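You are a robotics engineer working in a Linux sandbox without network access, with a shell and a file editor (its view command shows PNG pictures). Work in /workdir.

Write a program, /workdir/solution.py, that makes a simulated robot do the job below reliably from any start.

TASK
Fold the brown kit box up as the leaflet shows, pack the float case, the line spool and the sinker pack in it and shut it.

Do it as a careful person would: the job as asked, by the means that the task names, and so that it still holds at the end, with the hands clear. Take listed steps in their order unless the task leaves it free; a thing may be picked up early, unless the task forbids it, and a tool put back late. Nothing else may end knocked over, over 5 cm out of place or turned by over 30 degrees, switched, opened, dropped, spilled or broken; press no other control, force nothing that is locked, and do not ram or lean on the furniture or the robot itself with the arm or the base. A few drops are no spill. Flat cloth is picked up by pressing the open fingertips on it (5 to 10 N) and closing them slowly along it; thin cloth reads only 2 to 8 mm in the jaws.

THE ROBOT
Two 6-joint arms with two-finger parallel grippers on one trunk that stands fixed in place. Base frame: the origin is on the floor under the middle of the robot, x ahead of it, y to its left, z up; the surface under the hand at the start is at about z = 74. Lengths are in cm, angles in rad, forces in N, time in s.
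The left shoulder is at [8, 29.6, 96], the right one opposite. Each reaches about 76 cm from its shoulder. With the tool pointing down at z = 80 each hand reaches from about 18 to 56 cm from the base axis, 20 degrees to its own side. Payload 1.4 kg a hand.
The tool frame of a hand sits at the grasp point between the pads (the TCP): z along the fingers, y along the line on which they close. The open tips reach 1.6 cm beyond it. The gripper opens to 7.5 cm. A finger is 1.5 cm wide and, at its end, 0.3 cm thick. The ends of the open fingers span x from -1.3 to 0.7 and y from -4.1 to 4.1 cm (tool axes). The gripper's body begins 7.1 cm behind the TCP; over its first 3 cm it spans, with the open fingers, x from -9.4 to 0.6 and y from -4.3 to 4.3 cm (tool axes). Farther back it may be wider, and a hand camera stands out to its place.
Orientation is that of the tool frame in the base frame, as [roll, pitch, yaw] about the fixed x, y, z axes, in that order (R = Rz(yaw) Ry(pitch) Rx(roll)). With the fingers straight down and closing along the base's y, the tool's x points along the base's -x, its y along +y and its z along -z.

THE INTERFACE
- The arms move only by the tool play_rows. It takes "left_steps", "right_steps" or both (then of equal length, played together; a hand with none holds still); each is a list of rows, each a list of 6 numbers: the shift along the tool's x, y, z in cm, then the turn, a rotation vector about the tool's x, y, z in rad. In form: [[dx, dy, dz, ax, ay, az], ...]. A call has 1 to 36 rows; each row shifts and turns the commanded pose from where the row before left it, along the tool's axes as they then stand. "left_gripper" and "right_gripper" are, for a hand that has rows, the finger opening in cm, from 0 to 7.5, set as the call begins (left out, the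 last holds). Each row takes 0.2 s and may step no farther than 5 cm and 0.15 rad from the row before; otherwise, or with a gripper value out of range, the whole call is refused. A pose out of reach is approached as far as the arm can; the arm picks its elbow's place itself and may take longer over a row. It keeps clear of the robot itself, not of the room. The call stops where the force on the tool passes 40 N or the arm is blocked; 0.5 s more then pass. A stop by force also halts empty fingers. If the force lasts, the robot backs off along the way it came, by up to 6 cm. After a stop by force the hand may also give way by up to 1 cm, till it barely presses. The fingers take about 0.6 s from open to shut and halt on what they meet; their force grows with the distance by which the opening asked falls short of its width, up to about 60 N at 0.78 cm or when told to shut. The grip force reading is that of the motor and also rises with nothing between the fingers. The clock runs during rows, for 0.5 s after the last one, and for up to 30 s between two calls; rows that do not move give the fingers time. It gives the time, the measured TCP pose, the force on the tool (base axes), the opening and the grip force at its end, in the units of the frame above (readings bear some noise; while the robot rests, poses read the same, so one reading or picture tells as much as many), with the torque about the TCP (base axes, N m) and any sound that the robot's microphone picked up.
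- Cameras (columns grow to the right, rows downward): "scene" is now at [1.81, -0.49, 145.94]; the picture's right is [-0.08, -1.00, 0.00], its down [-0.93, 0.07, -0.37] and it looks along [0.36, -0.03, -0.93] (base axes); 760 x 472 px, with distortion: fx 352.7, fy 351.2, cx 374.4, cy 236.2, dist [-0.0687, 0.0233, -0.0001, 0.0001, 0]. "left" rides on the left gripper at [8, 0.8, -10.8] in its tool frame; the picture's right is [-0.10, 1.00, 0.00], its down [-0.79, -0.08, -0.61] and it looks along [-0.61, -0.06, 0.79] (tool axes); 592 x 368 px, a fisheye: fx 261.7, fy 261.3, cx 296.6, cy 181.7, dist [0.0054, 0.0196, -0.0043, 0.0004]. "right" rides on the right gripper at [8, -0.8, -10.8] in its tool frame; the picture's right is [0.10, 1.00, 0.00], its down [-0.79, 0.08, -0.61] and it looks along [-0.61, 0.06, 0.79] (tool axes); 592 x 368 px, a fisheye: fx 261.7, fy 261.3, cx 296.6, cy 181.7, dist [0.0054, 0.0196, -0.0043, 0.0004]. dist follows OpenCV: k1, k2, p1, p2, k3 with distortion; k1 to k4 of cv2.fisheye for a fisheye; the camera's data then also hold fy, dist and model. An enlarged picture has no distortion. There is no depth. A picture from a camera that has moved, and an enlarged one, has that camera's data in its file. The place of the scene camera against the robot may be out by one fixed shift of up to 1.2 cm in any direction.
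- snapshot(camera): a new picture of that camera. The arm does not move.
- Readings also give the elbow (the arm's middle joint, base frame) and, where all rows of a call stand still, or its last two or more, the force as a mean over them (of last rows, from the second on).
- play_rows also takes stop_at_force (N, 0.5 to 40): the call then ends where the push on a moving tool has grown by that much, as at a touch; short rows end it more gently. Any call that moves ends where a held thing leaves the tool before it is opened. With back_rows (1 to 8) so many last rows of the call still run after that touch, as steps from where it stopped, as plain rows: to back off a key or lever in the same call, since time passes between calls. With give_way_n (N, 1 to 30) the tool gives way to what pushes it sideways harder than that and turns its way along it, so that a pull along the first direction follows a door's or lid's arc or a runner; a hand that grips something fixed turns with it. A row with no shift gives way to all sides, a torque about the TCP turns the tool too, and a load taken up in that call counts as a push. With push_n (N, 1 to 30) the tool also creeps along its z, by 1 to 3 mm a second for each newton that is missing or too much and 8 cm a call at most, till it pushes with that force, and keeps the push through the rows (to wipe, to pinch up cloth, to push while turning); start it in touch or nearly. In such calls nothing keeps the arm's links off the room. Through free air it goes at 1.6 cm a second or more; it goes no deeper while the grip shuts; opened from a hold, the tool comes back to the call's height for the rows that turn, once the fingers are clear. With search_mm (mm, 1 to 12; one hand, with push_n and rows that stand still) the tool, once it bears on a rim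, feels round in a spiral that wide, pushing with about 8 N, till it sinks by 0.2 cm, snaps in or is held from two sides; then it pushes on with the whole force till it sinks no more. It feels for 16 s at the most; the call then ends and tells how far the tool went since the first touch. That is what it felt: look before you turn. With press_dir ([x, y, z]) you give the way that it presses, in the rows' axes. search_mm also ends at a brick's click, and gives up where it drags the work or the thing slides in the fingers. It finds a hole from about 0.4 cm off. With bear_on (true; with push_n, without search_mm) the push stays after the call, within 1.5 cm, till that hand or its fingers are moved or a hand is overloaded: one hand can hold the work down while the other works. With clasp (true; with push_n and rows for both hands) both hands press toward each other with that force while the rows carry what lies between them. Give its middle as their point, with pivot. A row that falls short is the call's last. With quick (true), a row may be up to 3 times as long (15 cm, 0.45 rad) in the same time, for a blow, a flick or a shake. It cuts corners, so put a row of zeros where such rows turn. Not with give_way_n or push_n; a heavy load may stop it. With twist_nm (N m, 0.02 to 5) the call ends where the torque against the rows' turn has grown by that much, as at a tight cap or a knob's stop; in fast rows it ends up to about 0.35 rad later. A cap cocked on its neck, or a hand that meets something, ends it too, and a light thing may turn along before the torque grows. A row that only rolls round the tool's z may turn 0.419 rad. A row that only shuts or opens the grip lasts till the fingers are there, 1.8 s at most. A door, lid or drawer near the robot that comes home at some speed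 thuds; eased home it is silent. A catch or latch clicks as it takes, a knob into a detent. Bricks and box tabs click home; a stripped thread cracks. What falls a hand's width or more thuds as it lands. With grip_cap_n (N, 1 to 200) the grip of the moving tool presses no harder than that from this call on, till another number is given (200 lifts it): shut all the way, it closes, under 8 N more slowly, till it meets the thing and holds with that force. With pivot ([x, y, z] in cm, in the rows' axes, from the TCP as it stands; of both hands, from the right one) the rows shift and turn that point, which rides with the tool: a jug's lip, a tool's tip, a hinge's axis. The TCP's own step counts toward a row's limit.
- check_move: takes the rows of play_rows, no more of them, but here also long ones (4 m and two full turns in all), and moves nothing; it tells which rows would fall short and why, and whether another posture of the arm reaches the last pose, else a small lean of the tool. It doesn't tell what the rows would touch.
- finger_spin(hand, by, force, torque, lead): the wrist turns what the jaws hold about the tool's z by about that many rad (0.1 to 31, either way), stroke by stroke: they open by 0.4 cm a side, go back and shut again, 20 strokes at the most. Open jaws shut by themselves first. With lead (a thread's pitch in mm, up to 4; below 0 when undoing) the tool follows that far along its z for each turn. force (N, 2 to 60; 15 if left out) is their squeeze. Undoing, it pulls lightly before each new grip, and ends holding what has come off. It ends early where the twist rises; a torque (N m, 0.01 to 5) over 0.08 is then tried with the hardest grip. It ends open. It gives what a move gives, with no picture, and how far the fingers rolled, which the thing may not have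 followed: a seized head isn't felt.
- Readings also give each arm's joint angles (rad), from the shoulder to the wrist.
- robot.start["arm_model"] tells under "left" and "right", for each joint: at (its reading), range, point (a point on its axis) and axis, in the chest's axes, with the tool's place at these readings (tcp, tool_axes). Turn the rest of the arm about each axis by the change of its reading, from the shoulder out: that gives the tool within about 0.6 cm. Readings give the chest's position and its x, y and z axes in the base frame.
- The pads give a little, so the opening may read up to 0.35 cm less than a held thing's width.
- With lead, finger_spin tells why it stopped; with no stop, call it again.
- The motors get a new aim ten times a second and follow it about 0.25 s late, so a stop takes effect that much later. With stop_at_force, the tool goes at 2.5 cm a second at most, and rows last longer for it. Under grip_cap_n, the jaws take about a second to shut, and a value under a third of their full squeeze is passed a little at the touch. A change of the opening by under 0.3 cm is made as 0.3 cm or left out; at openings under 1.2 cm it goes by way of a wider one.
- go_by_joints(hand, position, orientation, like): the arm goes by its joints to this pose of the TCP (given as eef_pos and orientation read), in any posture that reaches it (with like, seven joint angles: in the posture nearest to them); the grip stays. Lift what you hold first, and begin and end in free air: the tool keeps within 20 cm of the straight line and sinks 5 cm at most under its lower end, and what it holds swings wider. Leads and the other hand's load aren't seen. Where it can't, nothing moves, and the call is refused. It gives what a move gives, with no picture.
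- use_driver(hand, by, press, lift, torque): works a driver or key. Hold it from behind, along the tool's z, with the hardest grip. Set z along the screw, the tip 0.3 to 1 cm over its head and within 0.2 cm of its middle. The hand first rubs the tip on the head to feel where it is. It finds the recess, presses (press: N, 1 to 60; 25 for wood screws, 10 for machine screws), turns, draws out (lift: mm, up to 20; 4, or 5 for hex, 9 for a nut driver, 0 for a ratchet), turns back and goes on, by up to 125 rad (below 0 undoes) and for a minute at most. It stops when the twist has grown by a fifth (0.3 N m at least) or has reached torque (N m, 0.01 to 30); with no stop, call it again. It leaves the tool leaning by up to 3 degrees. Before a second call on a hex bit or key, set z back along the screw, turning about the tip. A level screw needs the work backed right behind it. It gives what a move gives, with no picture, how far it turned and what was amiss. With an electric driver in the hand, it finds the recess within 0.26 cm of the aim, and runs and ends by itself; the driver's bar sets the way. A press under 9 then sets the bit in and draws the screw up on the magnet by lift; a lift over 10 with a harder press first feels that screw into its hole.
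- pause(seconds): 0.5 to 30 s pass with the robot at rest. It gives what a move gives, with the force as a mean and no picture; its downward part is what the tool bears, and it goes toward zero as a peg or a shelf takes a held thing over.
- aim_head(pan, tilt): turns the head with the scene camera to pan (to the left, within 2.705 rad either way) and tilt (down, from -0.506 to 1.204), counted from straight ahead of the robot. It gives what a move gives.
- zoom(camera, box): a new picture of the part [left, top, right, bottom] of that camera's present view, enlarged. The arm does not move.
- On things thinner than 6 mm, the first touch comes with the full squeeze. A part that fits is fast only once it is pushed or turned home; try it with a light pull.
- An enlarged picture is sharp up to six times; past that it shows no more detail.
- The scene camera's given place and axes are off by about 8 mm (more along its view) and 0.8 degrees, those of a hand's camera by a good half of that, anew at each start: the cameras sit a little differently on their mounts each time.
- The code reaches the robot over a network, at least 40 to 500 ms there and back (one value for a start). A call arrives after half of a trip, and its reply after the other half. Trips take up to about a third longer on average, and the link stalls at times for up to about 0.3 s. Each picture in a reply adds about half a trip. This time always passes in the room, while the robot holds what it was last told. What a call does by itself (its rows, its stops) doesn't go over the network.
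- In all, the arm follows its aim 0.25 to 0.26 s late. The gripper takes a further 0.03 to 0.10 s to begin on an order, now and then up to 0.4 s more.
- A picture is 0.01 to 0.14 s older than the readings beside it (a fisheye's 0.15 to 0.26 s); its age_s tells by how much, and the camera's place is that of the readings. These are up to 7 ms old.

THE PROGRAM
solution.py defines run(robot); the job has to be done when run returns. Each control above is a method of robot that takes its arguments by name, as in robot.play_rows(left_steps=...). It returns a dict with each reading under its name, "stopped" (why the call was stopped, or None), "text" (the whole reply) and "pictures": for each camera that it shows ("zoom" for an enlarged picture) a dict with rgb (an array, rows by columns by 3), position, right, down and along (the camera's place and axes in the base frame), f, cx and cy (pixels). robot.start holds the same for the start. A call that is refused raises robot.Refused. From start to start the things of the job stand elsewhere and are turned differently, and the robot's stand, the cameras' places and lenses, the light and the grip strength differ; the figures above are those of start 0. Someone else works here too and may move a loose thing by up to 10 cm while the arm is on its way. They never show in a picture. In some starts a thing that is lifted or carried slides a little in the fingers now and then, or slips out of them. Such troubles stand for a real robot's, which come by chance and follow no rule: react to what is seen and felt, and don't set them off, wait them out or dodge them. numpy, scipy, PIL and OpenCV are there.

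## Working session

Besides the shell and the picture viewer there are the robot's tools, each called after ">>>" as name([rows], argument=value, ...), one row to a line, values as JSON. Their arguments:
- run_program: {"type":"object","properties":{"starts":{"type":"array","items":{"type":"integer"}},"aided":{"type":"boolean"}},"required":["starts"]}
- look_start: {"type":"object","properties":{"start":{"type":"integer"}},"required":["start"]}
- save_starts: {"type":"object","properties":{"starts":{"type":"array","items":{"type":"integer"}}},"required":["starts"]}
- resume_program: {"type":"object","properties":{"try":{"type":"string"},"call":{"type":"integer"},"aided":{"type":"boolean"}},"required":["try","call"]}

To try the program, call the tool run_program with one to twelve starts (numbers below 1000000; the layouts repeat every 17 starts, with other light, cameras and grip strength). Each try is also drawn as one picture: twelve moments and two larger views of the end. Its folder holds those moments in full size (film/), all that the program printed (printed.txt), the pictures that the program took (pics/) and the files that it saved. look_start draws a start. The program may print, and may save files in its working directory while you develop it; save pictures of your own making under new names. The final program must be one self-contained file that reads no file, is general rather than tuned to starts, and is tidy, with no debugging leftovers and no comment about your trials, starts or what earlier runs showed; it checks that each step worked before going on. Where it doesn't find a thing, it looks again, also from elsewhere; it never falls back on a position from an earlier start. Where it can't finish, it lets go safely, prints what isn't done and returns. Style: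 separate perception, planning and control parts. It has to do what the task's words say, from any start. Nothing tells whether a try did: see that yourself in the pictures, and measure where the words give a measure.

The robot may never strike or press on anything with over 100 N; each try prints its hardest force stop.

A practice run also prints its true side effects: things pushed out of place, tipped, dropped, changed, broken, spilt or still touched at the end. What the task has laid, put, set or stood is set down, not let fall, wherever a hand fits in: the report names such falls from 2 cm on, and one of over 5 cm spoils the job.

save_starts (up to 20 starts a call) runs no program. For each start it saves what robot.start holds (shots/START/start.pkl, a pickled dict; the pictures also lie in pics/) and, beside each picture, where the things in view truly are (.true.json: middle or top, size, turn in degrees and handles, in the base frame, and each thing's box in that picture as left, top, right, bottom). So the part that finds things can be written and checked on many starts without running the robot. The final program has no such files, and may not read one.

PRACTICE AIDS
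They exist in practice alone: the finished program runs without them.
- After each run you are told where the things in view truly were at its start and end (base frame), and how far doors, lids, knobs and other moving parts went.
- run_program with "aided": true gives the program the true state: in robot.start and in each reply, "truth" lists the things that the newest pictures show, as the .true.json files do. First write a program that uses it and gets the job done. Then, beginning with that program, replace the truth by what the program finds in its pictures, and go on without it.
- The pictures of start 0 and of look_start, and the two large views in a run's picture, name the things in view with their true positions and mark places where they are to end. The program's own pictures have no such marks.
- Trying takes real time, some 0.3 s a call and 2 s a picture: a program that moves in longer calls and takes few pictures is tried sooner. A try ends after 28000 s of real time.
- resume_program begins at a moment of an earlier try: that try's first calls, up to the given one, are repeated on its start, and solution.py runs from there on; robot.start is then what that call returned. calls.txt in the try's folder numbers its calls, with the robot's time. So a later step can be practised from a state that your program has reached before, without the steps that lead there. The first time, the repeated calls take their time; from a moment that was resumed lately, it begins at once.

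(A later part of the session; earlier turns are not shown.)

```bash
cd /workdir; cat src/a_geom.py src/b_box.py
```

```text
import contextlib
import copy
import functools
import itertools
import re

import cv2
import numpy as np
from scipy.ndimage import binary_fill_holes
from scipy.optimize import least_squares
from scipy.sparse.csgraph import dijkstra
from scipy.spatial.transform import Rotation

# ======================================================================================
# Geometry helpers.  A pose is a pair (position, rotation matrix); lengths are in cm.
# ======================================================================================

HANDS = ("left", "right")
UP = np.array([0.0, 0.0, 1.0])
TABLE_Z = 74.0


class Trouble(Exception):
    """A step could not be done or did not have its effect."""


class NoWay(Trouble):
    """The hands cannot get at a thing where it stands."""


def other(hand):
    return "right" if hand == "left" else "left"


def vec(*values):
    return np.array(values, float)


def cross(a, b):
    return vec(a[1] * b[2] - a[2] * b[1], a[2] * b[0] - a[0] * b[2], a[0] * b[1] - a[1] * b[0])


def unit(v):
    return np.asarray(v, float) / np.linalg.norm(v)


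def sind(degrees):
    return np.sin(np.radians(degrees))


def cosd(degrees):
    return np.cos(np.radians(degrees))


def rot(w):
    """Rotation matrix of a rotation vector."""
    return cv2.Rodrigues(np.asarray(w, float))[0]


def turn(axis, degrees):
    return rot(unit(axis) * np.radians(degrees))


def rotvec(R):
    return Rotation.from_matrix(R).as_rotvec()


def frame(z, x):
    """Rotation whose z axis is `z` and whose x axis is as near to `x` as can be."""
    z = unit(z)
    x = unit(np.asarray(x, float) - z * (z @ x))
    return np.array([x, cross(z, x), z]).T


def straight(a, b, step=3.0, angle=0.12, rows=1):
    """Evenly spaced poses from `a` (left out) to `b`."""
    w = rotvec(a[1].T @ b[1])
    n = max(rows, int(np.ceil(max(np.linalg.norm(b[0] - a[0]) / step, np.linalg.norm(w) / angle))))
    return [(a[0] + (b[0] - a[0]) * i / n, a[1] @ rot(w * i / n)) for i in range(1, n + 1)]


def apart(a, b):
    """How unlike two poses are: their distance, and 1 cm for each 6 degrees between them."""
    return np.linalg.norm(a[0] - b[0]) + 10 * np.linalg.norm(rotvec(a[1].T @ b[1]))


def tool_at(point, R, on_tool=(0.0, 0.0, 1.6)):
    """Tool pose that brings the tool's point `on_tool` (default: the fingertips) to `point`."""
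    return np.asarray(point, float) - R @ np.asarray(on_tool, float), R


def shifted(pose, by):
    return pose[0] + by, pose[1]


def carried(pose, before, after):
    """A pose, changed as much as `after` differs from `before`."""
    return pose[0] + after[0] - before[0], after[1] @ before[1].T @ pose[1]


def backed(pose, distance):
    return pose[0] - distance * pose[1][:, 2], pose[1]


# ======================================================================================
# The kit box.  Its frame: origin on the table under the base's middle, v toward the lid,
# u across, z up.  Panels are given as they lie in the flat blank; angles are in degrees.
# ======================================================================================

CARD = 0.3


def _panels():
    """name -> (parent, a point of the crease, direction away from the crease, outline)."""
    def mirrored(half):
        return half + [(-u, v) for u, v in half[::-1]]

    table = {
        "base": (None, (0, 0), (0, 1), mirrored([(8.65, -8.15), (8.65, 8.15)])),
        "front": ("base", (0, -8.15), (0, -1), mirrored([(8.8, -13.25), (8.8, -8.15)])),
        "top": ("front", (0, -13.25), (0, -1), mirrored([(8.4, -13.93), (8.4, -13.25)])),
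        "inner": ("top", (0, -13.93), (0, -1), mirrored(
            [(3.05, -18.93), (3.15, -19.22), (6.4, -19.22), (6.5, -18.93), (8.1, -18.93), (8.4, -13.93)])),
        "back": ("base", (0, 8.15), (0, 1), mirrored([(8.65, 8.15), (8.65, 13.26)])),
        "lid": ("back", (0, 13.26), (0, 1), mirrored([(8.3, 13.26), (8.3, 28.55)])),
        "flap": ("lid", (0, 28.55), (0, 1), mirrored([(7.75, 28.55), (6.6, 33.0)])),
    }
    wall = [(8.65, -7.9), (13.77, -7.9), (13.77, 7.9), (8.65, 7.9)]
    ear = [(8.97, 7.82), (13.6, 7.82), (13.6, 11.8), (12.65, 13.8), (8.97, 13.8)]
    wing = [(8.2, 13.95), (9.3, 14.15), (10.2, 14.75), (11.4, 16.4), (12.55, 18.75), (12.55, 26.35), (8.2, 28.0)]
    for s, tag in ((1, "+"), (-1, "-")):
        table["side" + tag] = ("base", (8.65 * s, 0), (s, 0), [(s * u, v) for u, v in wall])
        table["wing" + tag] = ("lid", (8.2 * s, 22), (s, 0), [(s * u, v) for u, v in wing])
        for e, end in ((-1, "front"), (1, "back")):
            table[f"{end} ear{tag}"] = ("side" + tag, (11.3 * s, 7.82 * e), (0, e), [(s * u, e * v) for u, v in ear])
    return {name: (parent, vec(*at, CARD / 2), vec(*out, 0), np.array(outline, float))
            for name, (parent, at, out, outline) in table.items()}


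PANELS = _panels()
CREASES = [name for name in PANELS if name != "base"]


def _solid(outline):
    """A panel as half-spaces: its two faces first, then the sides of its convex hull."""
    hull = cv2.convexHull(outline.astype(np.float32))[:, 0].astype(float)
    side = np.roll(hull, -1, 0) - hull
    out = np.column_stack([side[:, 1], -side[:, 0], 0 * side[:, 0]]) / np.linalg.norm(side, axis=1)[:, None]
    return np.vstack([UP, -UP, out]), np.r_[CARD, 0, (out[:, :2] * hull).sum(1)]


SOLIDS = {name: _solid(outline) for name, (*_, outline) in PANELS.items()}


class Box:
    """Pose of the base and angles of all creases."""

    def __init__(self, origin, R, angles=None):
        self.origin, self.R = np.asarray(origin, float), R
        self.angles = dict(angles or dict.fromkeys(CREASES, 0.0))
        self.placed = {"base": (self.origin, R)}

    @classmethod
    def on_table(cls, x, y, yaw, angles=None):
        return cls((x, y, TABLE_Z), turn(UP, yaw), angles)

    @property
    def yaw(self):
        return np.degrees(np.arctan2(self.R[1, 0] - self.R[0, 1], self.R[0, 0] + self.R[1, 1]))

    def point(self, *uvz):
        return self.origin + self.R @ vec(*uvz)

    def way(self, *uvz):
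        return self.R @ vec(*uvz)

    def local(self, points):
        return (points - self.origin) @ self.R

    def folded(self, angles):
        return Box(self.origin, self.R, {**self.angles, **angles})

    def moved(self, by=(0, 0, 0), R=np.eye(3), about=None):
        about = self.origin if about is None else about
        return Box(about + R @ (self.origin - about) + by, R @ self.R, self.angles)

    def place(self, name):
        """The shift and rotation that take a panel from the flat blank to where it is."""
        if name not in self.placed:
            parent, at, out, _ = PANELS[name]
            shift, R = self.place(parent)
            folded = R @ rot(vec(out[1], -out[0], 0) * np.radians(self.angles[name]))
            self.placed[name] = (shift + R @ at - folded @ at, folded)
        return self.placed[name]

    @property
    def placements(self):
        return {name: self.place(name) for name in PANELS}

    def on_panel(self, panel, u, v, z=CARD / 2):
        shift, R = self.place(panel)
        return shift + R @ vec(u, v, z)

    def solids(self):
        """The corners of each panel."""
        return [shift + PANELS[name][3] @ R[:, :2].T + R[:, 2] * CARD / 2 for name, (shift, R) in self.placements.items()]

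    def hinge_axes(self):
        return np.array([self.place(name)[1] @ cross(PANELS[name][2], UP) for name in CREASES])

    def distance(self, points, without=()):
        """Roughly how far each point is from the nearest panel."""
        return np.min([((points - shift) @ (R @ SOLIDS[name][0].T) - SOLIDS[name][1]).max(1)
                       for name, (shift, R) in self.placements.items() if name not in without], 0)

    def toward(self, goal, share):
        R = rot(rotvec(goal.R @ self.R.T) * share) @ self.R
        return Box(self.origin + (goal.origin - self.origin) * share, R,
                   {name: a + (goal.angles[name] - a) * share for name, a in self.angles.items()})

    def levelled(self):
        return Box.on_table(*self.origin[:2], self.yaw, self.angles)

    def rolled(self, side, degrees):
        """Tipped on the table about a line along v, so that the given side goes up."""
        low = "side+" if side * degrees < 0 else "side-"
        u = (13.77 if degrees > 0 and self.angles[low] < 20 else 8.8) * (1 if low == "side+" else -1)
        return self.moved(R=turn(self.way(0, -side, 0), degrees), about=self.point(u, 0, 0))

    def pitched(self, degrees):
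        """Tipped on the table about the lid's crease, so that the front goes up."""
        return self.moved(R=turn(self.way(-1, 0, 0), degrees), about=self.point(0, 13.26, 0))
```

```bash
cd /workdir; cat src/e_plan.py | sed -n 1,420p
```

```text
# ======================================================================================
# Planning: reach and clearance
# ======================================================================================

PLATE_X, PLATE_Z = 16.8, 87.5      # front edge and middle height of the plate that carries the arms
FINGER = np.array([(0, 0.2, 1.2), (0.2, 0.4, -0.6), (-2.3, 0.2, -0.6), (0.2, 0.8, -2.4), (-2, 0.7, -2.4), (-4.1, 0.2, -2.4),
                   (0.2, 1.4, -4.8), (-3, 1.4, -4.8), (-6.5, 0.2, -4.8)])
HAND = np.array([(x, y, z, 1.0) for x in (-8.4, -5.7, -3.1, -0.4) for y in (-3.3, 0, 3.3) for z in (-8.1, -10.5)]
                + [(8, 0, -10.8, 2.0), (5.5, 0, -12.5, 1.3), (2.5, 0, -12.5, 1.3), (-4.4, 0, -13, 3.5), (-4.4, 0, -16.6, 4.3)])
PARKED = {hand: (vec(24, 42 * s, 100), frame(-UP, vec(-1, 0, 0))) for hand, s in zip(HANDS, (1, -1))}
NO_LOAD = np.zeros((0, 3))
NO_BOX = Box((0, 0, 0), np.eye(3))                 # stands in for the box till it is found
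IMPOSSIBLE = 9.0
LEAST_LIFT = 8                                     # the lid's angle from which a finger gets under the flap
OVERFOLD = 144
CARRIED = {"back": 0, "lid": 20, "flap": 32}       # the lid's posture while the flap serves as a handle
LOWERED = {"back": 0, "lid": 4, "flap": 44}
FRONT_HELD = {"front": 8, "top": 14, "inner": 14}  # the front's postures while a hand pinches the inner wall
FRONT_UP = {"front": 91, "top": 8, "inner": 8}
FRONT_LET_GO = {"front": 55, "top": 7, "inner": 7}
FRONT_DONE = {"front": 90, "top": 80, "inner": 100, "side+": 89, "side-": 89, "front ear+": 90, "front ear-": 90}
BACK_UP = {"back": 92, "lid": 0, "flap": -10}      # the lid's postures while the back wall and the flap are folded
BACK_LET_GO = {"back": 45, "lid": 12, "flap": 0}
BACK_REST = {"back": 35, "lid": 16, "flap": 0}
FLAP_OVER = {"back": 28, "lid": 4, "flap": 128}
PITCH = 10
SIDE = {1: "side+", -1: "side-"}


class Stance:
    """An arm with its tool at a pose, as a set of balls: the fingers, what they carry, the hand, the arm."""

    def __init__(self, kinematics, pose, opening, touching, load):
        self.kinematics, self.pose, self.opening, self.touching, self.load = kinematics, pose, opening, touching, load
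        self.joints, self.room = kinematics.solve(pose)
        self.slack = 1.0 if touching else 0.0      # fingers at work may come this much nearer to the other panels

    def balls(self):
        shoulder, elbow, wrist = self.kinematics.chain(self.joints)[1][1:4]
        finger = FINGER + (0, self.opening / 2, 0)
        on_tool = np.vstack([finger, finger * (1, -1, 1), self.load, HAND[:, :3]])
        centres = np.vstack([self.pose[0] + on_tool @ self.pose[1].T,
                             np.linspace(wrist, elbow, 6), np.linspace(elbow, shoulder, 5)[1:4]])
        return centres, np.r_[[0.4] * (2 * len(FINGER) + len(self.load)), HAND[:, 3], 4.8, 3.8, 3.8, 4.0, 5.0, 5.8, 4.5, 4.2, 4.2]

    def from_plate(self):
        """The gaps between the plate that carries the arms and the balls up to the wrist."""
        centres, radii = (part[:-7] for part in self.balls)
        ahead = centres[:, 0] - PLATE_X - max(0, self.kinematics.drift[0])
        return np.hypot(np.maximum(ahead, 0), np.maximum(abs(centres[:, 2] - PLATE_Z) - 1.5, 0)) - 1.2 - radii


class Room:
    """The table, what lies on it, and the arms above it."""

    def __init__(self, kinematics, table):
        self.kinematics, self.table, self.items = kinematics, table, {}
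        self.loads = dict.fromkeys(HANDS, NO_LOAD)
        self.whim, self.dice = 0.0, np.random.default_rng(0)      # how much chance has to say in the choice of places

    def stance(self, hand, pose, opening=0.3, *touching):
        return Stance(self.kinematics[hand], pose, opening, touching, self.loads[hand])

    def holding(self, grip, box):
        also = {"front": ("top", "inner", "front ear+", "front ear-"), "wing": ("flap",)}.get(grip.panel.rstrip("+-"), ())
        return self.stance(grip.hand, grip.pose(box), 0.3, grip.panel, *also)

    def reaching(self, grip, box, steep, back=0.0):
        return self.stance(grip.hand, backed(grip.steep(box, steep), back), grip.opening(steep), grip.panel)

    def within_reach(self, hand, pose):
        stance = self.stance(hand, pose)
        return stance.room > 0.03 and stance.from_plate().min() > 0

    def crowding(self, box):
        """How near the box comes to the items, the leaflet and the table's edge: 0 is clear, 1 is in touch."""
        gap = min((box.distance(item.outline()).min() for item in self.items.values()), default=9)
        corners = np.vstack(box.solids())
        plate = np.maximum(corners[:, 0] - PLATE_X, PLATE_Z - 2 - corners[:, 2]).min()
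        return max(0.0, 1 - min(gap, plate, self.table.clearance(corners).min()) / 3, 1 - (box.origin[0] - self.table.edge - 3) / 5)

    def strain(self, box, stance, beside=None):
        """How tight a stance is: 0 is easy, 1 is at a limit or in touch with something."""
        worst = 1 - stance.room / 0.2
        if worst >= 1:
            return worst
        centres, radii = stance.balls
        near, fingers = centres[:-7], 2 * len(FINGER)
        height, free = near[:, 2] - TABLE_Z, fingers if stance.touching else 0
        gaps = self.table.clearance(near)
        gaps[free:] = np.minimum(gaps, height)[free:]
        for item in self.items.values():
            if item.name not in stance.touching:
                gaps = np.minimum(gaps, item.distance(near))
        gaps = np.minimum(gaps, np.r_[box.distance(near[:fingers], stance.touching) + stance.slack, box.distance(near[fingers:])])
        worst = max(worst, 1 - min((gaps - radii[:-7]).min(), stance.from_plate().min()) / 2)
        if beside is not None:
            others, other_radii = beside.balls
            apart = np.linalg.norm(centres[:, None] - others, axis=2) - radii[:, None] - other_radii
            worst = max(worst, 1 - (apart.min() - 1) / 4)
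        return max(worst, 0.0)

    def worst(self, moments):
        """The cost of the tightest of several (box, stance[, the other arm's stance]) moments."""
        worst = 0.0
        for moment in moments:
            worst = max(worst, self.strain(*moment))
            if worst > 0.85:
                return IMPOSSIBLE
        return worst + 2 * worst ** 3


def sweep(kinematics, a, b, step=3.5):
    """Poses from `a` (left out) to `b` along which the joints turn evenly."""
    qa, qb = kinematics.solve(a)[0], kinematics.solve(b)[0]
    n = max(1, int(np.ceil(max(abs(qb - qa).max() / 0.11, np.linalg.norm(b[0] - a[0]) / step))))
    return [kinematics.pose(qa + (qb - qa) * i / n) for i in range(1, n)] + [b]


def route(room, box, hand, a, b, opening, beside):
    """Poses that take a hand from `a` to `b` through free air."""
    kinematics, rng = room.kinematics[hand], np.random.default_rng(0)

    def strain(pose):
        stance = room.stance(hand, pose, opening)
        stance.room *= 2.5
        return room.strain(box, stance, beside)

    def exits(end):
        """Short straight moves away from an end of the route that are no tighter than the end."""
        limit, found = max(0.5, strain(end) + 0.1), [[]]
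        for way in (UP, -end[1][:, 2]):
            line = list(itertools.takewhile(lambda pose: strain(pose) < limit,
                                            (shifted(end, way * 3 * i) for i in range(1, 8))))
            found += [line[:n] for n in (1, 2, 4, 7) if n <= len(line)]
        return found

    def tightness(i, j):
        poses = sweep(kinematics, stops[i], stops[j])[:-1]
        strains = list(itertools.takewhile(lambda value: value < 0.8, (strain(poses[k]) for k in rng.permutation(len(poses)))))
        return max(strains, default=0) if len(strains) == len(poses) else 1

    outs, backs = exits(a), exits(b)
    stops = [([a] + out)[-1] for out in outs] + [([b] + back)[-1] for back in backs]
    ends = np.array([kinematics.solve(pose)[0] for pose in (a, b)])
    detours = [shifted(pose, height * UP) for pose in stops for height in (8, 16)] + [PARKED[hand]]
    detours += [kinematics.pose(rng.dirichlet((1, 1)) @ ends + rng.normal(0, 0.45, 6)) for _ in range(100)]
    stops += [pose for pose in detours if strain(pose) < 0.25][:50]
    joints, points = np.array([kinematics.solve(pose)[0] for pose in stops]), np.array([pose[0] for pose in stops])
    source, sink = len(stops), len(stops) + 1
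    rows = np.full((sink + 1, sink + 1), np.inf)
    rows[:source, :source] = 6 + np.maximum(abs(joints[:, None] - joints).max(2) / 0.11, np.linalg.norm(points[:, None] - points, axis=2) / 3.5)
    rows[source, :len(outs)] = [1 + len(out) for out in outs]
    rows[len(outs):len(outs) + len(backs), sink] = [1 + len(back) for back in backs]
    checked = set()
    for _ in range(600):
        before, way = dijkstra(rows, indices=source, return_predecessors=True)[1], [sink]
        if before[sink] < 0:
            break
        while before[way[0]] != source:
            way.insert(0, before[way[0]])
        legs = list(zip(way, way[1:-1]))
        if checked.issuperset(legs):
            out, back = outs[way[0]], backs[way[-2] - len(outs)]
            return out + [pose for i, j in legs for pose in sweep(kinematics, stops[i], stops[j])] + back[-2::-1] + [b] * bool(back)
        for leg in set(legs) - checked:
            checked.add(leg)
            tight = tightness(*leg)
            rows[leg] += np.inf if tight >= 0.8 else 150 * max(0, tight - 0.35)
    raise Trouble(f"no free way for the {hand} hand")


def cheapest(options, rate, what=None):
    """The (cost, option) of least total, from (cost, option) pairs and a rating that adds to the cost."""
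    best = (IMPOSSIBLE, None)
    for cost, option in sorted(options, key=lambda pair: pair[0]):
        if cost >= best[0]:
            break
        best = min(best, (cost + rate(option), option), key=lambda pair: pair[0])
    if what and best[1] is None:
        raise NoWay(f"no way to {what}")
    return best


# ======================================================================================
# Planning: grips on the box
# ======================================================================================

class Grip:
    """Jaws on the two faces of a panel.  They come over the free edge at `edge` (flat blank's u, v),
    which faces `outward`, lean by `lean` along that edge, and reach `depth` into the panel."""

    EDGES = {"side": (13.77, 0, 1, 0), "front ear": (13.6, -11.3, 1, 0), "back ear": (13.6, 11.3, 1, 0),
             "wing": (10.7, 27.05, 0, 1), "flap": (0, 33.0, 0, 1), "inner": (0, -18.93, 0, -1), "front": (0, -13.25, 0, -1)}

    def __init__(self, hand, panel, along, lean, facing, depth=2.3):
        self.hand, self.panel, self.along, self.lean, self.facing, self.depth = hand, panel, along, lean, facing, depth
        u, v, *outward = vec(*self.EDGES[panel.rstrip("+-")]) * np.tile((-1 if panel[-1] == "-" else 1, 1), 2)
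        self.outward = vec(*outward, 0)
        self.sideways = cross(self.outward, UP)
        self.edge = vec(u, v, CARD / 2 + 0.34 * (panel == "front")) + along * self.sideways
        self.R = frame(-self.outward * cosd(lean) - self.sideways * sind(lean), self.sideways * facing)

    def __repr__(self):
        return f"{self.hand} {self.panel} along {self.along} lean {self.lean} facing {self.facing}"

    def pose(self, box):
        shift, R = box.place(self.panel)
        return tool_at(shift + R @ (self.edge - self.depth * self.outward), R @ self.R)

    def settle(self, box, pose):
        """Note where on the panel the jaws have really closed."""
        shift, R = box.place(self.panel)
        tip, fingers = R.T @ (pose[0] + 1.6 * pose[1][:, 2] - shift), R.T @ pose[1][:, 2]
        self.edge = vec(*tip[:2], self.edge[2]) + self.depth * self.outward
        self.R = rot(UP * np.arctan2(cross(self.R[:, 2], fingers)[2], self.R[:, 2] @ fingers)) @ self.R

    @staticmethod
    def opening(steep):
        return 7.5 if steep > 10 else 4.0

    def steep(self, box, by):
        """The pose with the open jaws round the edge, the hand standing `by` degrees steeper than the panel."""
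        if self.sideways @ PANELS[self.panel][2]:
            return self.pose(box.folded({self.panel: box.angles[self.panel] + by}))
        shift, R = box.place(self.panel)
        Q = R @ turn(cross(self.outward, UP), by)
        return tool_at(shift + R @ self.edge + Q @ (UP * by / 35 - self.depth * self.outward), Q @ self.R)


def orientations(leans=(-40, -20, 0, 20, 40), rolls=range(0, 360, 45)):
    """(cost, rotation) pairs of a hand that points more or less down."""
    for ahead, left, roll in itertools.product(leans, leans, rolls):
        down = -vec(np.tan(np.radians(ahead)), np.tan(np.radians(left)), 1)
        yield np.hypot(ahead, left) / 80, frame(down, vec(cosd(roll), sind(roll), 0))


class Press:
    """Shut fingertips that pin the box to the table, at the spot (u, v)."""

    def __init__(self, hand, R, spot):
        self.hand, self.R, self.spot = hand, R, spot
        self.on_tool = vec(0.05 - 0.5 * np.clip(R[2, 0] * 12, -1, 1), -0.3 * np.clip(R[2, 1] * 12, -1, 1), 1.6)

    def __repr__(self):
        return f"{self.hand} press {self.R[:, 2].round(2)} at {self.spot}"

    @classmethod
    def options(cls, hand, spots):
        return [(cost + abs(spot[0]) / 20, cls(hand, R, spot)) for cost, R in orientations() for spot in spots]

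    def pose(self, box, height=CARD):
        return tool_at(box.point(*self.spot, height), self.R, self.on_tool)

    def stance(self, room, box, height=CARD):
        stance = room.stance(self.hand, self.pose(box, height), 0, "base", *(("front", "top", "inner") * (self.spot[1] < -8)))
        stance.slack = 0.0
        return stance


class Fork:
    """A hand on the box's middle line whose jaws close along v; it leans by `lean` toward +u."""

    def __init__(self, hand, lean, facing):
        self.hand, self.lean, self.facing = hand, lean, facing

    def __repr__(self):
        return f"{self.hand} fork lean {self.lean} facing {self.facing}"

    @classmethod
    def options(cls, hand, box):
        """The hand's camera is on the robot's side."""
        return [(abs(lean) / 50, cls(hand, lean, -np.sign(box.R[0, 0]))) for lean in range(-40, 41, 10)]

    def on_tool(self, toward_lid):
        """The lower corner of a fingertip that stands so far from the middle of the jaws."""
        return vec(0.05 + 0.5 * np.clip(self.lean * self.facing / 4, -1, 1), -self.facing * toward_lid, 1.6)

    def pose(self, box, point, tilt, toward_lid):
        """The pose with that fingertip at `point`, the hand tilted toward the front by `tilt`."""
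        across = box.way(1, 0, 0)
        R = turn(across, tilt) @ frame(box.way(-sind(self.lean), 0, -cosd(self.lean)), across * self.facing)
        return tool_at(point, R, self.on_tool(toward_lid))


class Drag:
    """Open fingertips that press on the flat blank, round `v` on its middle line, to slide and turn it."""

    def __init__(self, fork, v):
        self.fork, self.v = fork, v

    @classmethod
    def options(cls, box):
        return [(cost + abs(v - 7) / 40, cls(fork, v)) for hand in HANDS for cost, fork in Fork.options(hand, box) for v in (-3, 3, 19)]

    def pose(self, box, height=CARD):
        return self.fork.pose(box, box.point(0, self.v, height), 0, 0)

    def moments(self, room, box, place):
        for state, height in itertools.product((box, place), (CARD, 4)):
            yield state, room.stance(self.fork.hand, self.pose(state, height), 7.5, "base", "back", "lid")


class LidLift:
    """Raises the lid of the flat blank by friction, with the outer finger's pad against the flap's cut edge."""

    OPENING, TOP, LET_GO = 3.0, 44, 18

    def __init__(self, fork):
        self.fork, self.on_tool = fork, fork.on_tool(self.OPENING / 2)

    @staticmethod
    def bent(box, angle):
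        return box.folded({"back": 5 * sind(3 * angle), "lid": angle, "flap": 0.1 * angle})

    def pose(self, box, angle, beyond=0.0, height=0.0):
        point = self.bent(box, angle).on_panel("flap", 0, 33.0 + beyond, 0)
        return self.fork.pose(box, point + height * UP, 0.8 * angle - 7, self.OPENING / 2)

    def moments(self, room, box):
        for angle, height in ((self.TOP, 0), (0, 5), (0, 0), (self.TOP / 2, 0)):
            yield self.bent(box, angle), room.stance(self.fork.hand, self.pose(box, angle, height=height), self.OPENING, "flap"), None


class RollOver:
    """Rolls the inner wall over with one finger, while the other finger comes to back the front wall.

    The finger pushes close to the wall's top, so that the top's crease gives before that of the inner wall."""

    OPENING, CONTACT = 4.2, -15.3
    TILT, GAP = 50, 2.75       # the hand's tilt and opening when a pad presses on the wall's top

    def __init__(self, fork):
        self.fork, self.on_tool = fork, fork.on_tool(self.OPENING / 2 + 0.2)

    @staticmethod
    def bent(box, share):
        """From the box as it stands (0), by the upright front wall (1), to the level inner wall (2)."""
        ends = {"front": (90, 90), "top": (10, 88), "inner": (5, 15)}
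        return box.folded({name: np.interp(share, (0, 1, 2), (box.angles[name], *ends[name])) for name in ends})

    def pose(self, box, share, off=0.0):
        point = self.bent(box, share).on_panel("inner", 0, self.CONTACT, -off)
        return self.fork.pose(box, point, np.interp(share, (1, 2), (45, 30)), self.OPENING / 2 + 0.2)

    def astride(self, box, tilt, height, opening):
        return self.fork.pose(box, box.point(0, -8.3, height), tilt, -opening / 2)

    def moments(self, room, box, beside=None):
        hand, walls = self.fork.hand, ("inner", "top", "front")
        yield self.bent(box, 2), room.stance(hand, self.astride(box, 0, 2.3, 3.5), 3.5, *walls), beside
        yield box.folded(FRONT_DONE), room.stance(hand, self.astride(box, self.TILT, 2.6, self.GAP), self.GAP, *walls), beside
        for share, off in ((0, 3), (1, 0), (2, 0)):
            yield self.bent(box, share), room.stance(hand, self.pose(box, share, off), self.OPENING, *walls), beside


class Shutting:
    """One hand's open jaws sweep the lid over and end astride its hinge, where they back the box.
    The other hand's shut fingertips first back the front wall, and then tuck the flap in."""

    TILT, SPREAD, RAISED = 65, 29, 64      # the hand's greatest tilt; the lid's angles with the jaws spread, and for tucking
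    TUCKED = {"back": 90, "lid": 76, "flap": 108}

    def __init__(self, pusher, tucker):
        self.pusher, self.tucker = pusher, tucker
        self.on_pusher, self.on_tucker = pusher.on_tool(-3.9), tucker.on_tool(0.3)

    @classmethod
    def raising(cls, fork, box, off=0.0, opening=0.0):
        """The lower fingertip stands `off` behind the top of the upright back wall."""
        return fork.pose(box, box.point(0, 8.3 + off, 4.2), -cls.TILT, opening / 2)

    @staticmethod
    def pushing(fork, box, lid):
        """The lower fingertip stands on the upright back wall, and the upper one on the lid."""
        tilt = max(35, np.degrees(np.arccos(0.876 * sind(lid))))
        point = box.folded({"back": 90, "lid": lid}).on_panel("lid", 0, 13.26 + 7.65 * cosd(tilt) / sind(lid), 0)
        return fork.pose(box, point, -tilt, -3.9)

    @staticmethod
    def overhang(box):
        """How far behind the back wall's place the jaws are clear of the leaning lid."""
        return box.local(box.on_panel("lid", 0, 28.55))[1] - 8.3 - np.interp(box.angles["back"] + box.angles["lid"], (35, 60), (3, 6))

    @staticmethod
    def backing(fork, box, off=0.0):
        return fork.pose(box, box.point(0, -8.35 - off, 4.2), 45, 0.3)

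    @staticmethod
    def tucking(fork, box, off=0.0):
        return fork.pose(box, box.on_panel("flap", 0, 31.4, -off), 45, 0.3)

    @staticmethod
    def pressing(fork, box, height):
        return fork.pose(box, box.point(0, -5.8, 5.4 + height), 30, 0)

    @classmethod
    def pusher_moments(cls, room, box, fork):
        for lid in (cls.SPREAD, cls.RAISED, 88):
            yield (box.folded({"back": 90, "lid": lid}),
                   room.stance(fork.hand, cls.pushing(fork, box, lid), 7.5, "lid", "back", "back ear+", "back ear-"))
        yield box, room.stance(fork.hand, cls.raising(fork, box, cls.overhang(box)), 0, "lid")

    @classmethod
    def tucker_moments(cls, room, box, fork):
        raised, tucked = box.folded({"back": 90, "lid": cls.RAISED}), box.folded(cls.TUCKED)
        for state, pose in ((raised, cls.backing(fork, box, 2)), (raised, cls.tucking(fork, raised, 2)), (tucked, cls.tucking(fork, tucked))):
            yield state, room.stance(fork.hand, pose, 0, "flap", "front", "top", "inner", "front ear+", "front ear-", "lid")


class Pick:
    """Jaws astride an item, turned on it by `roll` and leaning about their own line by `lean`."""

    def __init__(self, hand, roll, lean):
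        self.hand, self.roll, self.lean = hand, roll, lean
        self.R = turn(UP, roll) @ frame(vec(sind(lean), 0, -cosd(lean)), vec(-1, 0, 0))

    def __repr__(self):
```

```bash
cd /workdir; cat src/e_plan.py | sed -n 421,781p
```

```text
        return f"{self.hand} pick roll {self.roll} lean {self.lean}"

    @classmethod
    def options(cls, name):
        rolls = range(0, 360, 30 if name == "line spool" else 180)
        return [(abs(lean - 5) / 60, cls(hand, roll, lean)) for hand in HANDS for roll in rolls for lean in (-15, 0, 15, 30, 40)]

    def pose(self, item, height=0.0):
        low = 0.4 + 0.7 * abs(sind(self.lean)) - item.size[2] / 2
        return tool_at(item.centre + (low + height) * UP, item.R @ self.R)

    def load(self, item):
        p, R = self.pose(item)
        return (item.outline() - p) @ R

    def stance(self, room, item, height, opening):
        return room.stance(self.hand, self.pose(item, height), opening, item.name, "base")


# ======================================================================================
# Planning: the steps
# ======================================================================================

def places(room, box, near, shifts=(-9, -6, -3, 0, 3, 6, 9, 12, -12), turns=(0, -15, 15)):
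    """(cost, box) pairs of free places on the table round the place `near`."""
    for dx, dy, turned in itertools.product(shifts, shifts, turns):
        place = Box.on_table(near.origin[0] + dx, near.origin[1] + dy, near.yaw + turned, box.angles)
        crowding = room.crowding(place)
        if crowding < 0.8 or dx == dy == turned == 0:
            yield crowding + np.hypot(dx, dy) / 30 + abs(turned) / 100 + room.dice.uniform(0, room.whim), place


def middle(room, box):
    """The place at which both hands reach the box best."""
    return Box.on_table(max(39, room.table.edge + 8), np.clip(box.origin[1], -3, 3), 180 * round(box.yaw / 180))


def lid_hand(box):
    return "right" if box.way(0, 1, 0)[1] < 0 else "left"


def handle_options(hand, steeps=(25, 35)):
    return [(abs(lean) / 50 + abs(steep - 35 * (min(steeps) > 0)) / 60, (Grip(hand, "flap", 0, lean, facing), steep))
            for lean in (-30, -15, 0, 15, 30) for facing in (1, -1) for steep in steeps]


def rate_taking(room, box, grip, steep):
    return room.worst((box, room.reaching(grip, box, steep, back)) for back in (4, 0))


def plan_handle(room, box):
    """The grip on the flap, with which the hand should also be able to tip the box to either side."""
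    tipped = [middle(room, box).folded(CARRIED).rolled(side, 15) for side in SIDE if box.angles[SIDE[side]] < 60]

    def rate(option):
        return (rate_taking(room, box, *option) + room.dice.uniform(0, room.whim)
                + sum(min(1.0, room.worst([(state, room.holding(option[0], state))])) for state in tipped))

    return cheapest(handle_options(lid_hand(box)), rate, "take the flap")[1]


def plan_front_handle(room, box):
    grips = [(cost, Grip(fork.hand, "front", 0, -fork.lean, -fork.facing, 3.0)) for cost, fork in Fork.options(other(lid_hand(box)), box)]
    return cheapest(grips, lambda grip: room.worst([(box, room.holding(grip, box))]), "take the front wall")[1]


def plan_ear_handle(room, box):
    options = [option for ear in ("back ear+", "back ear-") for option in ear_options(lid_hand(box), ear) if option[1][1] == 0]
    return cheapest(options, lambda option: rate_taking(room, box, *option), "take a back ear")[1]


def rate_press(room, box, hand, spots, moments, given=None):
    """The cost of a hand's pinning the box down through the other hand's moments, and how it does so."""
    def rate(press):
        stance = press.stance(room, box)
        return room.worst([*((state, stance, beside) for state, beside, _ in moments), (box, press.stance(room, box, 7))])

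    cost, press = (0, given) if given else cheapest(Press.options(hand, spots), rate)
    return (cost / 2 if press else IMPOSSIBLE), press


def rate_lid_lift(room, box):
    """The cost, how one hand pins the blank's base down, and how the other lifts its lid."""
    hand = lid_hand(box)
    crowding = max(room.crowding(LidLift.bent(box, angle)) for angle in (20, 32, LidLift.TOP))
    cost, fork = cheapest(Fork.options(hand, box), lambda fork: room.worst(LidLift(fork).moments(room, box)))
    cost += cheapest(handle_options(hand), lambda option: rate_taking(room, box.folded({"lid": 17}), *option))[0]
    if cost >= IMPOSSIBLE or crowding > 0.85:
        return IMPOSSIBLE, None, None
    effort, press = rate_press(room, box, other(hand), [(0, 0)], [next(LidLift(fork).moments(room, box))])
    return cost + effort, press, LidLift(fork)


def plan_lid_lift(room, box):
    return feasible(rate_lid_lift(room, box), "lift the lid")


def plan_slide(room, box):
    """Where the flat blank should lie for its lid to be lifted, and the Drag that takes it there (None: it stays)."""
    found = {}

    def rate(place):
        cost = rate_lid_lift(room, place)[0]
        if cost < IMPOSSIBLE and place is not box:
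            effort, found[place] = cheapest(Drag.options(box), lambda drag: room.worst(drag.moments(room, box, place)))
            return cost + effort / 2
        return cost

    options = [(0, box)] + [(1 + cost, place) for cost, place in places(room, box, middle(room, box), (-6, -3, 0, 3, 6, 9))]
    place = cheapest(options, rate, "lift the lid")[1]
    return place, found.get(place)


def plan_side_wall(room, box, handle, side):
    """Where the handle hand shows a side wall to the other hand, and how the two then fold it.

    Returns the box's place, the grip, how steeply it is taken, and the box's roll at the begin and end."""
    panel, hand = SIDE[side], other(handle.hand)

    @functools.cache
    def rolled(place, degrees):
        state = place.rolled(side, degrees)
        holding = room.holding(handle, state)
        return state, holding, max(room.worst([(state, holding)]), IMPOSSIBLE * (room.crowding(state) > 1))

    @functools.cache
    def rate_pose(place, grip, roll, angle, steep, back):
        state, holding, strain = rolled(place, roll)
        state = state.folded({panel: angle})
        stance = room.reaching(grip, state, steep, back) if back or steep else room.holding(grip, state)
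        return IMPOSSIBLE if strain >= IMPOSSIBLE else max(strain, room.worst([(state, stance, holding)]))

    def rate(option):
        place, grip, steep, up, down = option
        worst, begin = 0.0, box.angles[panel]
        for moment in ((down, OVERFOLD, 0, 0), (up, begin, steep, 4), (up, begin, steep, 0),
                       ((up + down) / 2, 85, 0, 4), ((up + down) / 2, 85, 0, 0)):
            worst = max(worst, rate_pose(place, grip, *moment))
            if worst >= IMPOSSIBLE:
                break
        return worst

    grips = [Grip(hand, panel, -lean / 10, lean, facing) for lean in (-30, -15, 0, 15, 30) for facing in (1, -1)]
    options = [(cost + abs(grip.lean) / 100 + (up - down) / 120 + (steep - 35) / 50, (place, grip, steep, up, down))
               for cost, place in places(room, box, middle(room, box)) for grip in grips
               for up, steep in ((15, 35), (15, 45), (30, 45), (45, 45)) for down in (0, -20, -40)]
    return cheapest(options, rate, "fold the " + panel)[1]


def overfold(panel):
    return {"wing": 155, "back": 156}.get(panel[:4], OVERFOLD)


def ear_options(hand, ear):
    """(cost, (grip, steep)) pairs.  Jaws whose slanted side faces the crease lean away from it, clear of the wall."""
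    away = PANELS[ear][2] @ Grip(hand, ear, 0, 0, 1).sideways
    grips = [(lean / 100, Grip(hand, ear, 0.2 * away, lean * away, -away, 2.0)) for lean in (0, 15)]
    grips += [(abs(lean - 20) / 100, Grip(hand, ear, 0.5 * away, lean * away, away, 1.7)) for lean in (20, 30, 40)]
    return [(cost + steep / 100, (grip, steep)) for cost, grip in grips for steep in (0, 25)]


def ear_moments(room, box, grip, steep, beside=None):
    for back in (0, 4):
        yield box, room.reaching(grip, box, steep, back), beside
    for angle in (overfold(grip.panel), 45, 90):
        state = box.folded({grip.panel: angle})
        yield state, room.holding(grip, state), beside


def plan_rolling_in(room, box, handle, ear):
    """Where the handle hand holds the box, and how the other hand rolls an ear or a wing in."""
    found = {}

    def rate(place):
        holding = room.holding(handle, place)
        strain = room.worst([(place, holding)])
        if strain < IMPOSSIBLE:
            cost, found[place] = cheapest(ear_options(other(handle.hand), ear),
                                          lambda option: room.worst(ear_moments(room, place, *option, holding)))
            return strain + cost
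        return IMPOSSIBLE

    place = cheapest(places(room, box, middle(room, box), (-6, -3, 0, 3, 6, 9), (0, -15, 15, -30, 30, -45, 45)), rate, "fold the " + ear)[1]
    return (place, *found[place])


def rate_back_ears(room, box, press=None):
    """The cost, how one hand pins the box down, and the (grip, steep) with which the other rolls each back ear in."""
    hand, total, ways, moments = lid_hand(box), 0.0, {}, []
    beside = press and press.stance(room, box)
    for ear in ("back ear+", "back ear-"):
        if box.angles[ear] < 85:
            cost, ways[ear] = cheapest(ear_options(hand, ear), lambda option: room.worst(ear_moments(room, box, *option, beside)))
            if cost >= IMPOSSIBLE:
                return IMPOSSIBLE, None, None
            total, moments = total + cost, moments + list(ear_moments(room, box, *ways[ear]))
    effort, press = rate_press(room, box, other(hand), [(0, -11.5)], moments, press)
    return total + effort, press, ways


def rate_front(room, box, press=None):
    """The cost, how one hand pins the box down, and the grip and the fork with which the other folds the front."""
    def lifting(grip):
        for posture in (FRONT_UP, FRONT_HELD, FRONT_LET_GO):
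            yield box.folded(posture), room.holding(grip, box.folded(posture)), None
        for back in (4, 0):
            yield box.pitched(PITCH), room.reaching(grip, box.pitched(PITCH), 20, back), None

    hand, flat = other(lid_hand(box)), box.angles["front"] < 30
    raised = box.folded(FRONT_LET_GO) if flat else box
    grips = [(abs(lean) / 50, Grip(hand, "inner", 0, lean, facing)) for lean in (-30, -15, 0, 15, 30) for facing in (1, -1)]
    one, grip = cheapest(grips, lambda grip: room.worst(lifting(grip))) if flat else (0, None)
    two, fork = cheapest(Fork.options(hand, box), lambda fork: room.worst(RollOver(fork).moments(room, raised)))
    if one + two >= IMPOSSIBLE:
        return IMPOSSIBLE, None, None, None
    moments = [next(RollOver(fork).moments(room, raised))] + ([next(lifting(grip))] if flat else [])
    effort, press = rate_press(room, box, other(hand), [(u, v) for u in (-2.5, 0, 2.5) for v in (1.5, 3)], moments, press)
    return one + two + effort, press, grip, fork


def feasible(rating, what):
    if rating[0] >= IMPOSSIBLE:
        raise NoWay(f"no way to {what}")
    return rating[1:]


def plan_back_ears(room, box, press):
    return feasible(rate_back_ears(room, box, press), "fold the back ears")


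def plan_front(room, box, press=None):
    return feasible(rate_front(room, box, press), "fold the front wall")


def plan_rest_place(room, box, handle):
    """Where the handle hand leaves the box for its back ears and its front wall."""
    def rate(place):
        cost = room.worst([(place, room.holding(handle, place))])
        if cost < IMPOSSIBLE:
            cost += rate_back_ears(room, place.folded({"lid": 13, "flap": 20}))[0]
        if cost < IMPOSSIBLE:
            cost += rate_front(room, place.folded({"back ear+": 90, "back ear-": 90}))[0]
        return cost

    return cheapest(places(room, box, middle(room, box), (-6, -3, 0, 3, 6), (0, -15, 15, -30, 30)), rate, "set the box down")[1]


def plan_flap_grip(room, box, handle, postures):
    """Where the handle hand holds the box, and how the other hand takes the flap and leads it through some postures."""
    found = {}

    def moments(place, grip, steep, holding):
        for posture in postures:
            yield place.folded(posture), room.holding(grip, place.folded(posture)), holding
        for back in (4, 0):
            yield place, room.reaching(grip, place, steep, back), holding

    def rate(place):
        holding = room.holding(handle, place)
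        strain = room.worst([(place, holding)])
        if strain < IMPOSSIBLE:
            options = handle_options(other(handle.hand), (0, 20) if box.angles["back"] + box.angles["lid"] > 40 else (25, 35))
            cost, found[place] = cheapest(options, lambda option: room.worst(moments(place, *option, holding)))
            return strain + cost
        return IMPOSSIBLE

    place = cheapest(places(room, box, middle(room, box), (-6, -3, 0, 3, 6, 9), (0, -15, 15, -30, 30)), rate, "take the flap")[1]
    return (place, *found[place])


def rate_shutting(room, box):
    one, pusher = cheapest(Fork.options(lid_hand(box), box), lambda fork: room.worst(Shutting.pusher_moments(room, box, fork)))
    two, tucker = cheapest(Fork.options(other(lid_hand(box)), box), lambda fork: room.worst(Shutting.tucker_moments(room, box, fork)))
    return one + two, pusher, tucker


def plan_shutting(room, box):
    return Shutting(*feasible(rate_shutting(room, box), "shut the lid"))


def in_box(name, slot, box, turned):
    return Item(name, *box.point(*slot, 0)[:2], box.yaw + turned, CARD)


def rate_item(room, box, item, lay):
    """The cost, how a hand picks an item, and how it is turned at its goal, which `lay(box, turned)` gives."""
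    @functools.cache
    def taking(pick):
        return room.worst((box, pick.stance(room, item, height, 7.5)) for height in (0, 7))

    def rate(option):
        pick, turned = option
        if taking(pick) >= IMPOSSIBLE:
            return IMPOSSIBLE
        return taking(pick) + room.worst((box, pick.stance(room, lay(box, turned), height, item.size[1] + 0.6)) for height in (0, 7))

    turns = range(0, 360, 180 if item.name == "float case" else 90)
    cost, option = cheapest([(cost, (pick, turned - pick.roll * (item.name == "line spool")))
                             for cost, pick in Pick.options(item.name) for turned in turns], rate)
    return cost, *(option or (None, None))


def plan_item(room, box, item, lay):
    return feasible(rate_item(room, box, item, lay), "move the " + item.name)


def plan_slot(room, box, name, packed):
    """The (u, v) of an item's place in the box, given name -> (u, v, turn) of the items that are in it."""
    def rate(layout):
        return sum(np.linalg.norm(layout[name] - vec(*slot[:2])) / 3 for name, slot in packed.items()) + sum(
            min(3, rate_item(room, box, item, functools.partial(in_box, name, layout[name]))[0]) / (1 + 3 * len(packed))
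            for name, item in room.items.items())

    layouts = [(0, {"float case": (0, 3.4 * v), "line spool": (3.5 * u, -2.9 * v), "sinker pack": (-3.5 * u, -2.9 * v)})
               for u in (1, -1) for v in (1, -1)]
    return min(layouts, key=lambda option: rate(option[1]))[1][name]


def plan_clearing(room, box):
    """name -> (x, y) of a free spot, for the items that leave the box no room to be folded in."""
    def gap(item, place):
        return place.distance(item.outline()).min()

    centre = middle(room, box)
    choices = [Box.on_table(centre.origin[0], y, centre.yaw).folded(LOWERED) for y in range(-4, 5, 2)]
    place = min(choices, key=lambda place: (sum(gap(item, place) < 1.5 for item in room.items.values()), abs(place.origin[1] - box.origin[1])))
    spots = {}
    for name, item in room.items.items():
        if gap(item, place) < 1.5:
            moved = [Item(name, *(item.centre[:2] + by), item.yaw) for by in itertools.product(range(-12, 13, 3), range(-24, 25, 3))]
            free = [spot for spot in moved if room.table.margin(spot.outline()).min() > 2.5 and min(gap(spot, place), gap(spot, box)) > 4.5
                    and all(thing is item or thing.distance(spot.outline()).min() > 5 for thing in room.items.values())]
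            if free:
                spots[name] = min(free, key=lambda spot: np.linalg.norm(spot.centre - item.centre)).centre[:2]
    return spots


def plan_last_place(room, box, handle):
    """Where the handle hand leaves the box to be packed and shut."""
    def rate(place):
        cost = room.worst([(place, room.holding(handle, place))])
        return cost if cost >= IMPOSSIBLE else cost + rate_shutting(room, place)[0]

    return cheapest(places(room, box, middle(room, box), (-6, -3, 0, 3, 6), (0, -15, 15)), rate, "set the box down")[1]


def plan_views(room, box, hand, count=7):
    """Tool poses, as unlike one another as can be, from which a hand's camera sees the flat blank."""
    rng, stances = np.random.default_rng(0), []
    for _ in range(500):
        ahead, left, roll = rng.uniform((-1.0, -1.0, 0), (1.0, 1.0, 360))
        R = frame(-vec(ahead, left, 1), vec(cosd(roll), sind(roll), 0))
        along = R @ vec(-0.61, 0, 0.79)
        eye = box.point(*rng.uniform((-8, -10), (8, 22)), 0) - along * rng.uniform(24, 30)
        stance = room.stance(hand, tool_at(eye, R, Calibration.CAMERA), 7.5)
        if along[2] < -0.55 and stance.pose[0][2] > TABLE_Z + 7 and room.strain(box, stance) < 0.1:
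            stances.append(stance)
    chosen = stances[:1]
    while len(chosen) < min(count, len(stances)):
        chosen.append(max(stances, key=lambda s: min(np.linalg.norm(s.joints - t.joints) for t in chosen)))
    return [stance.pose for stance in sorted(chosen, key=lambda stance: stance.joints[5])]
```

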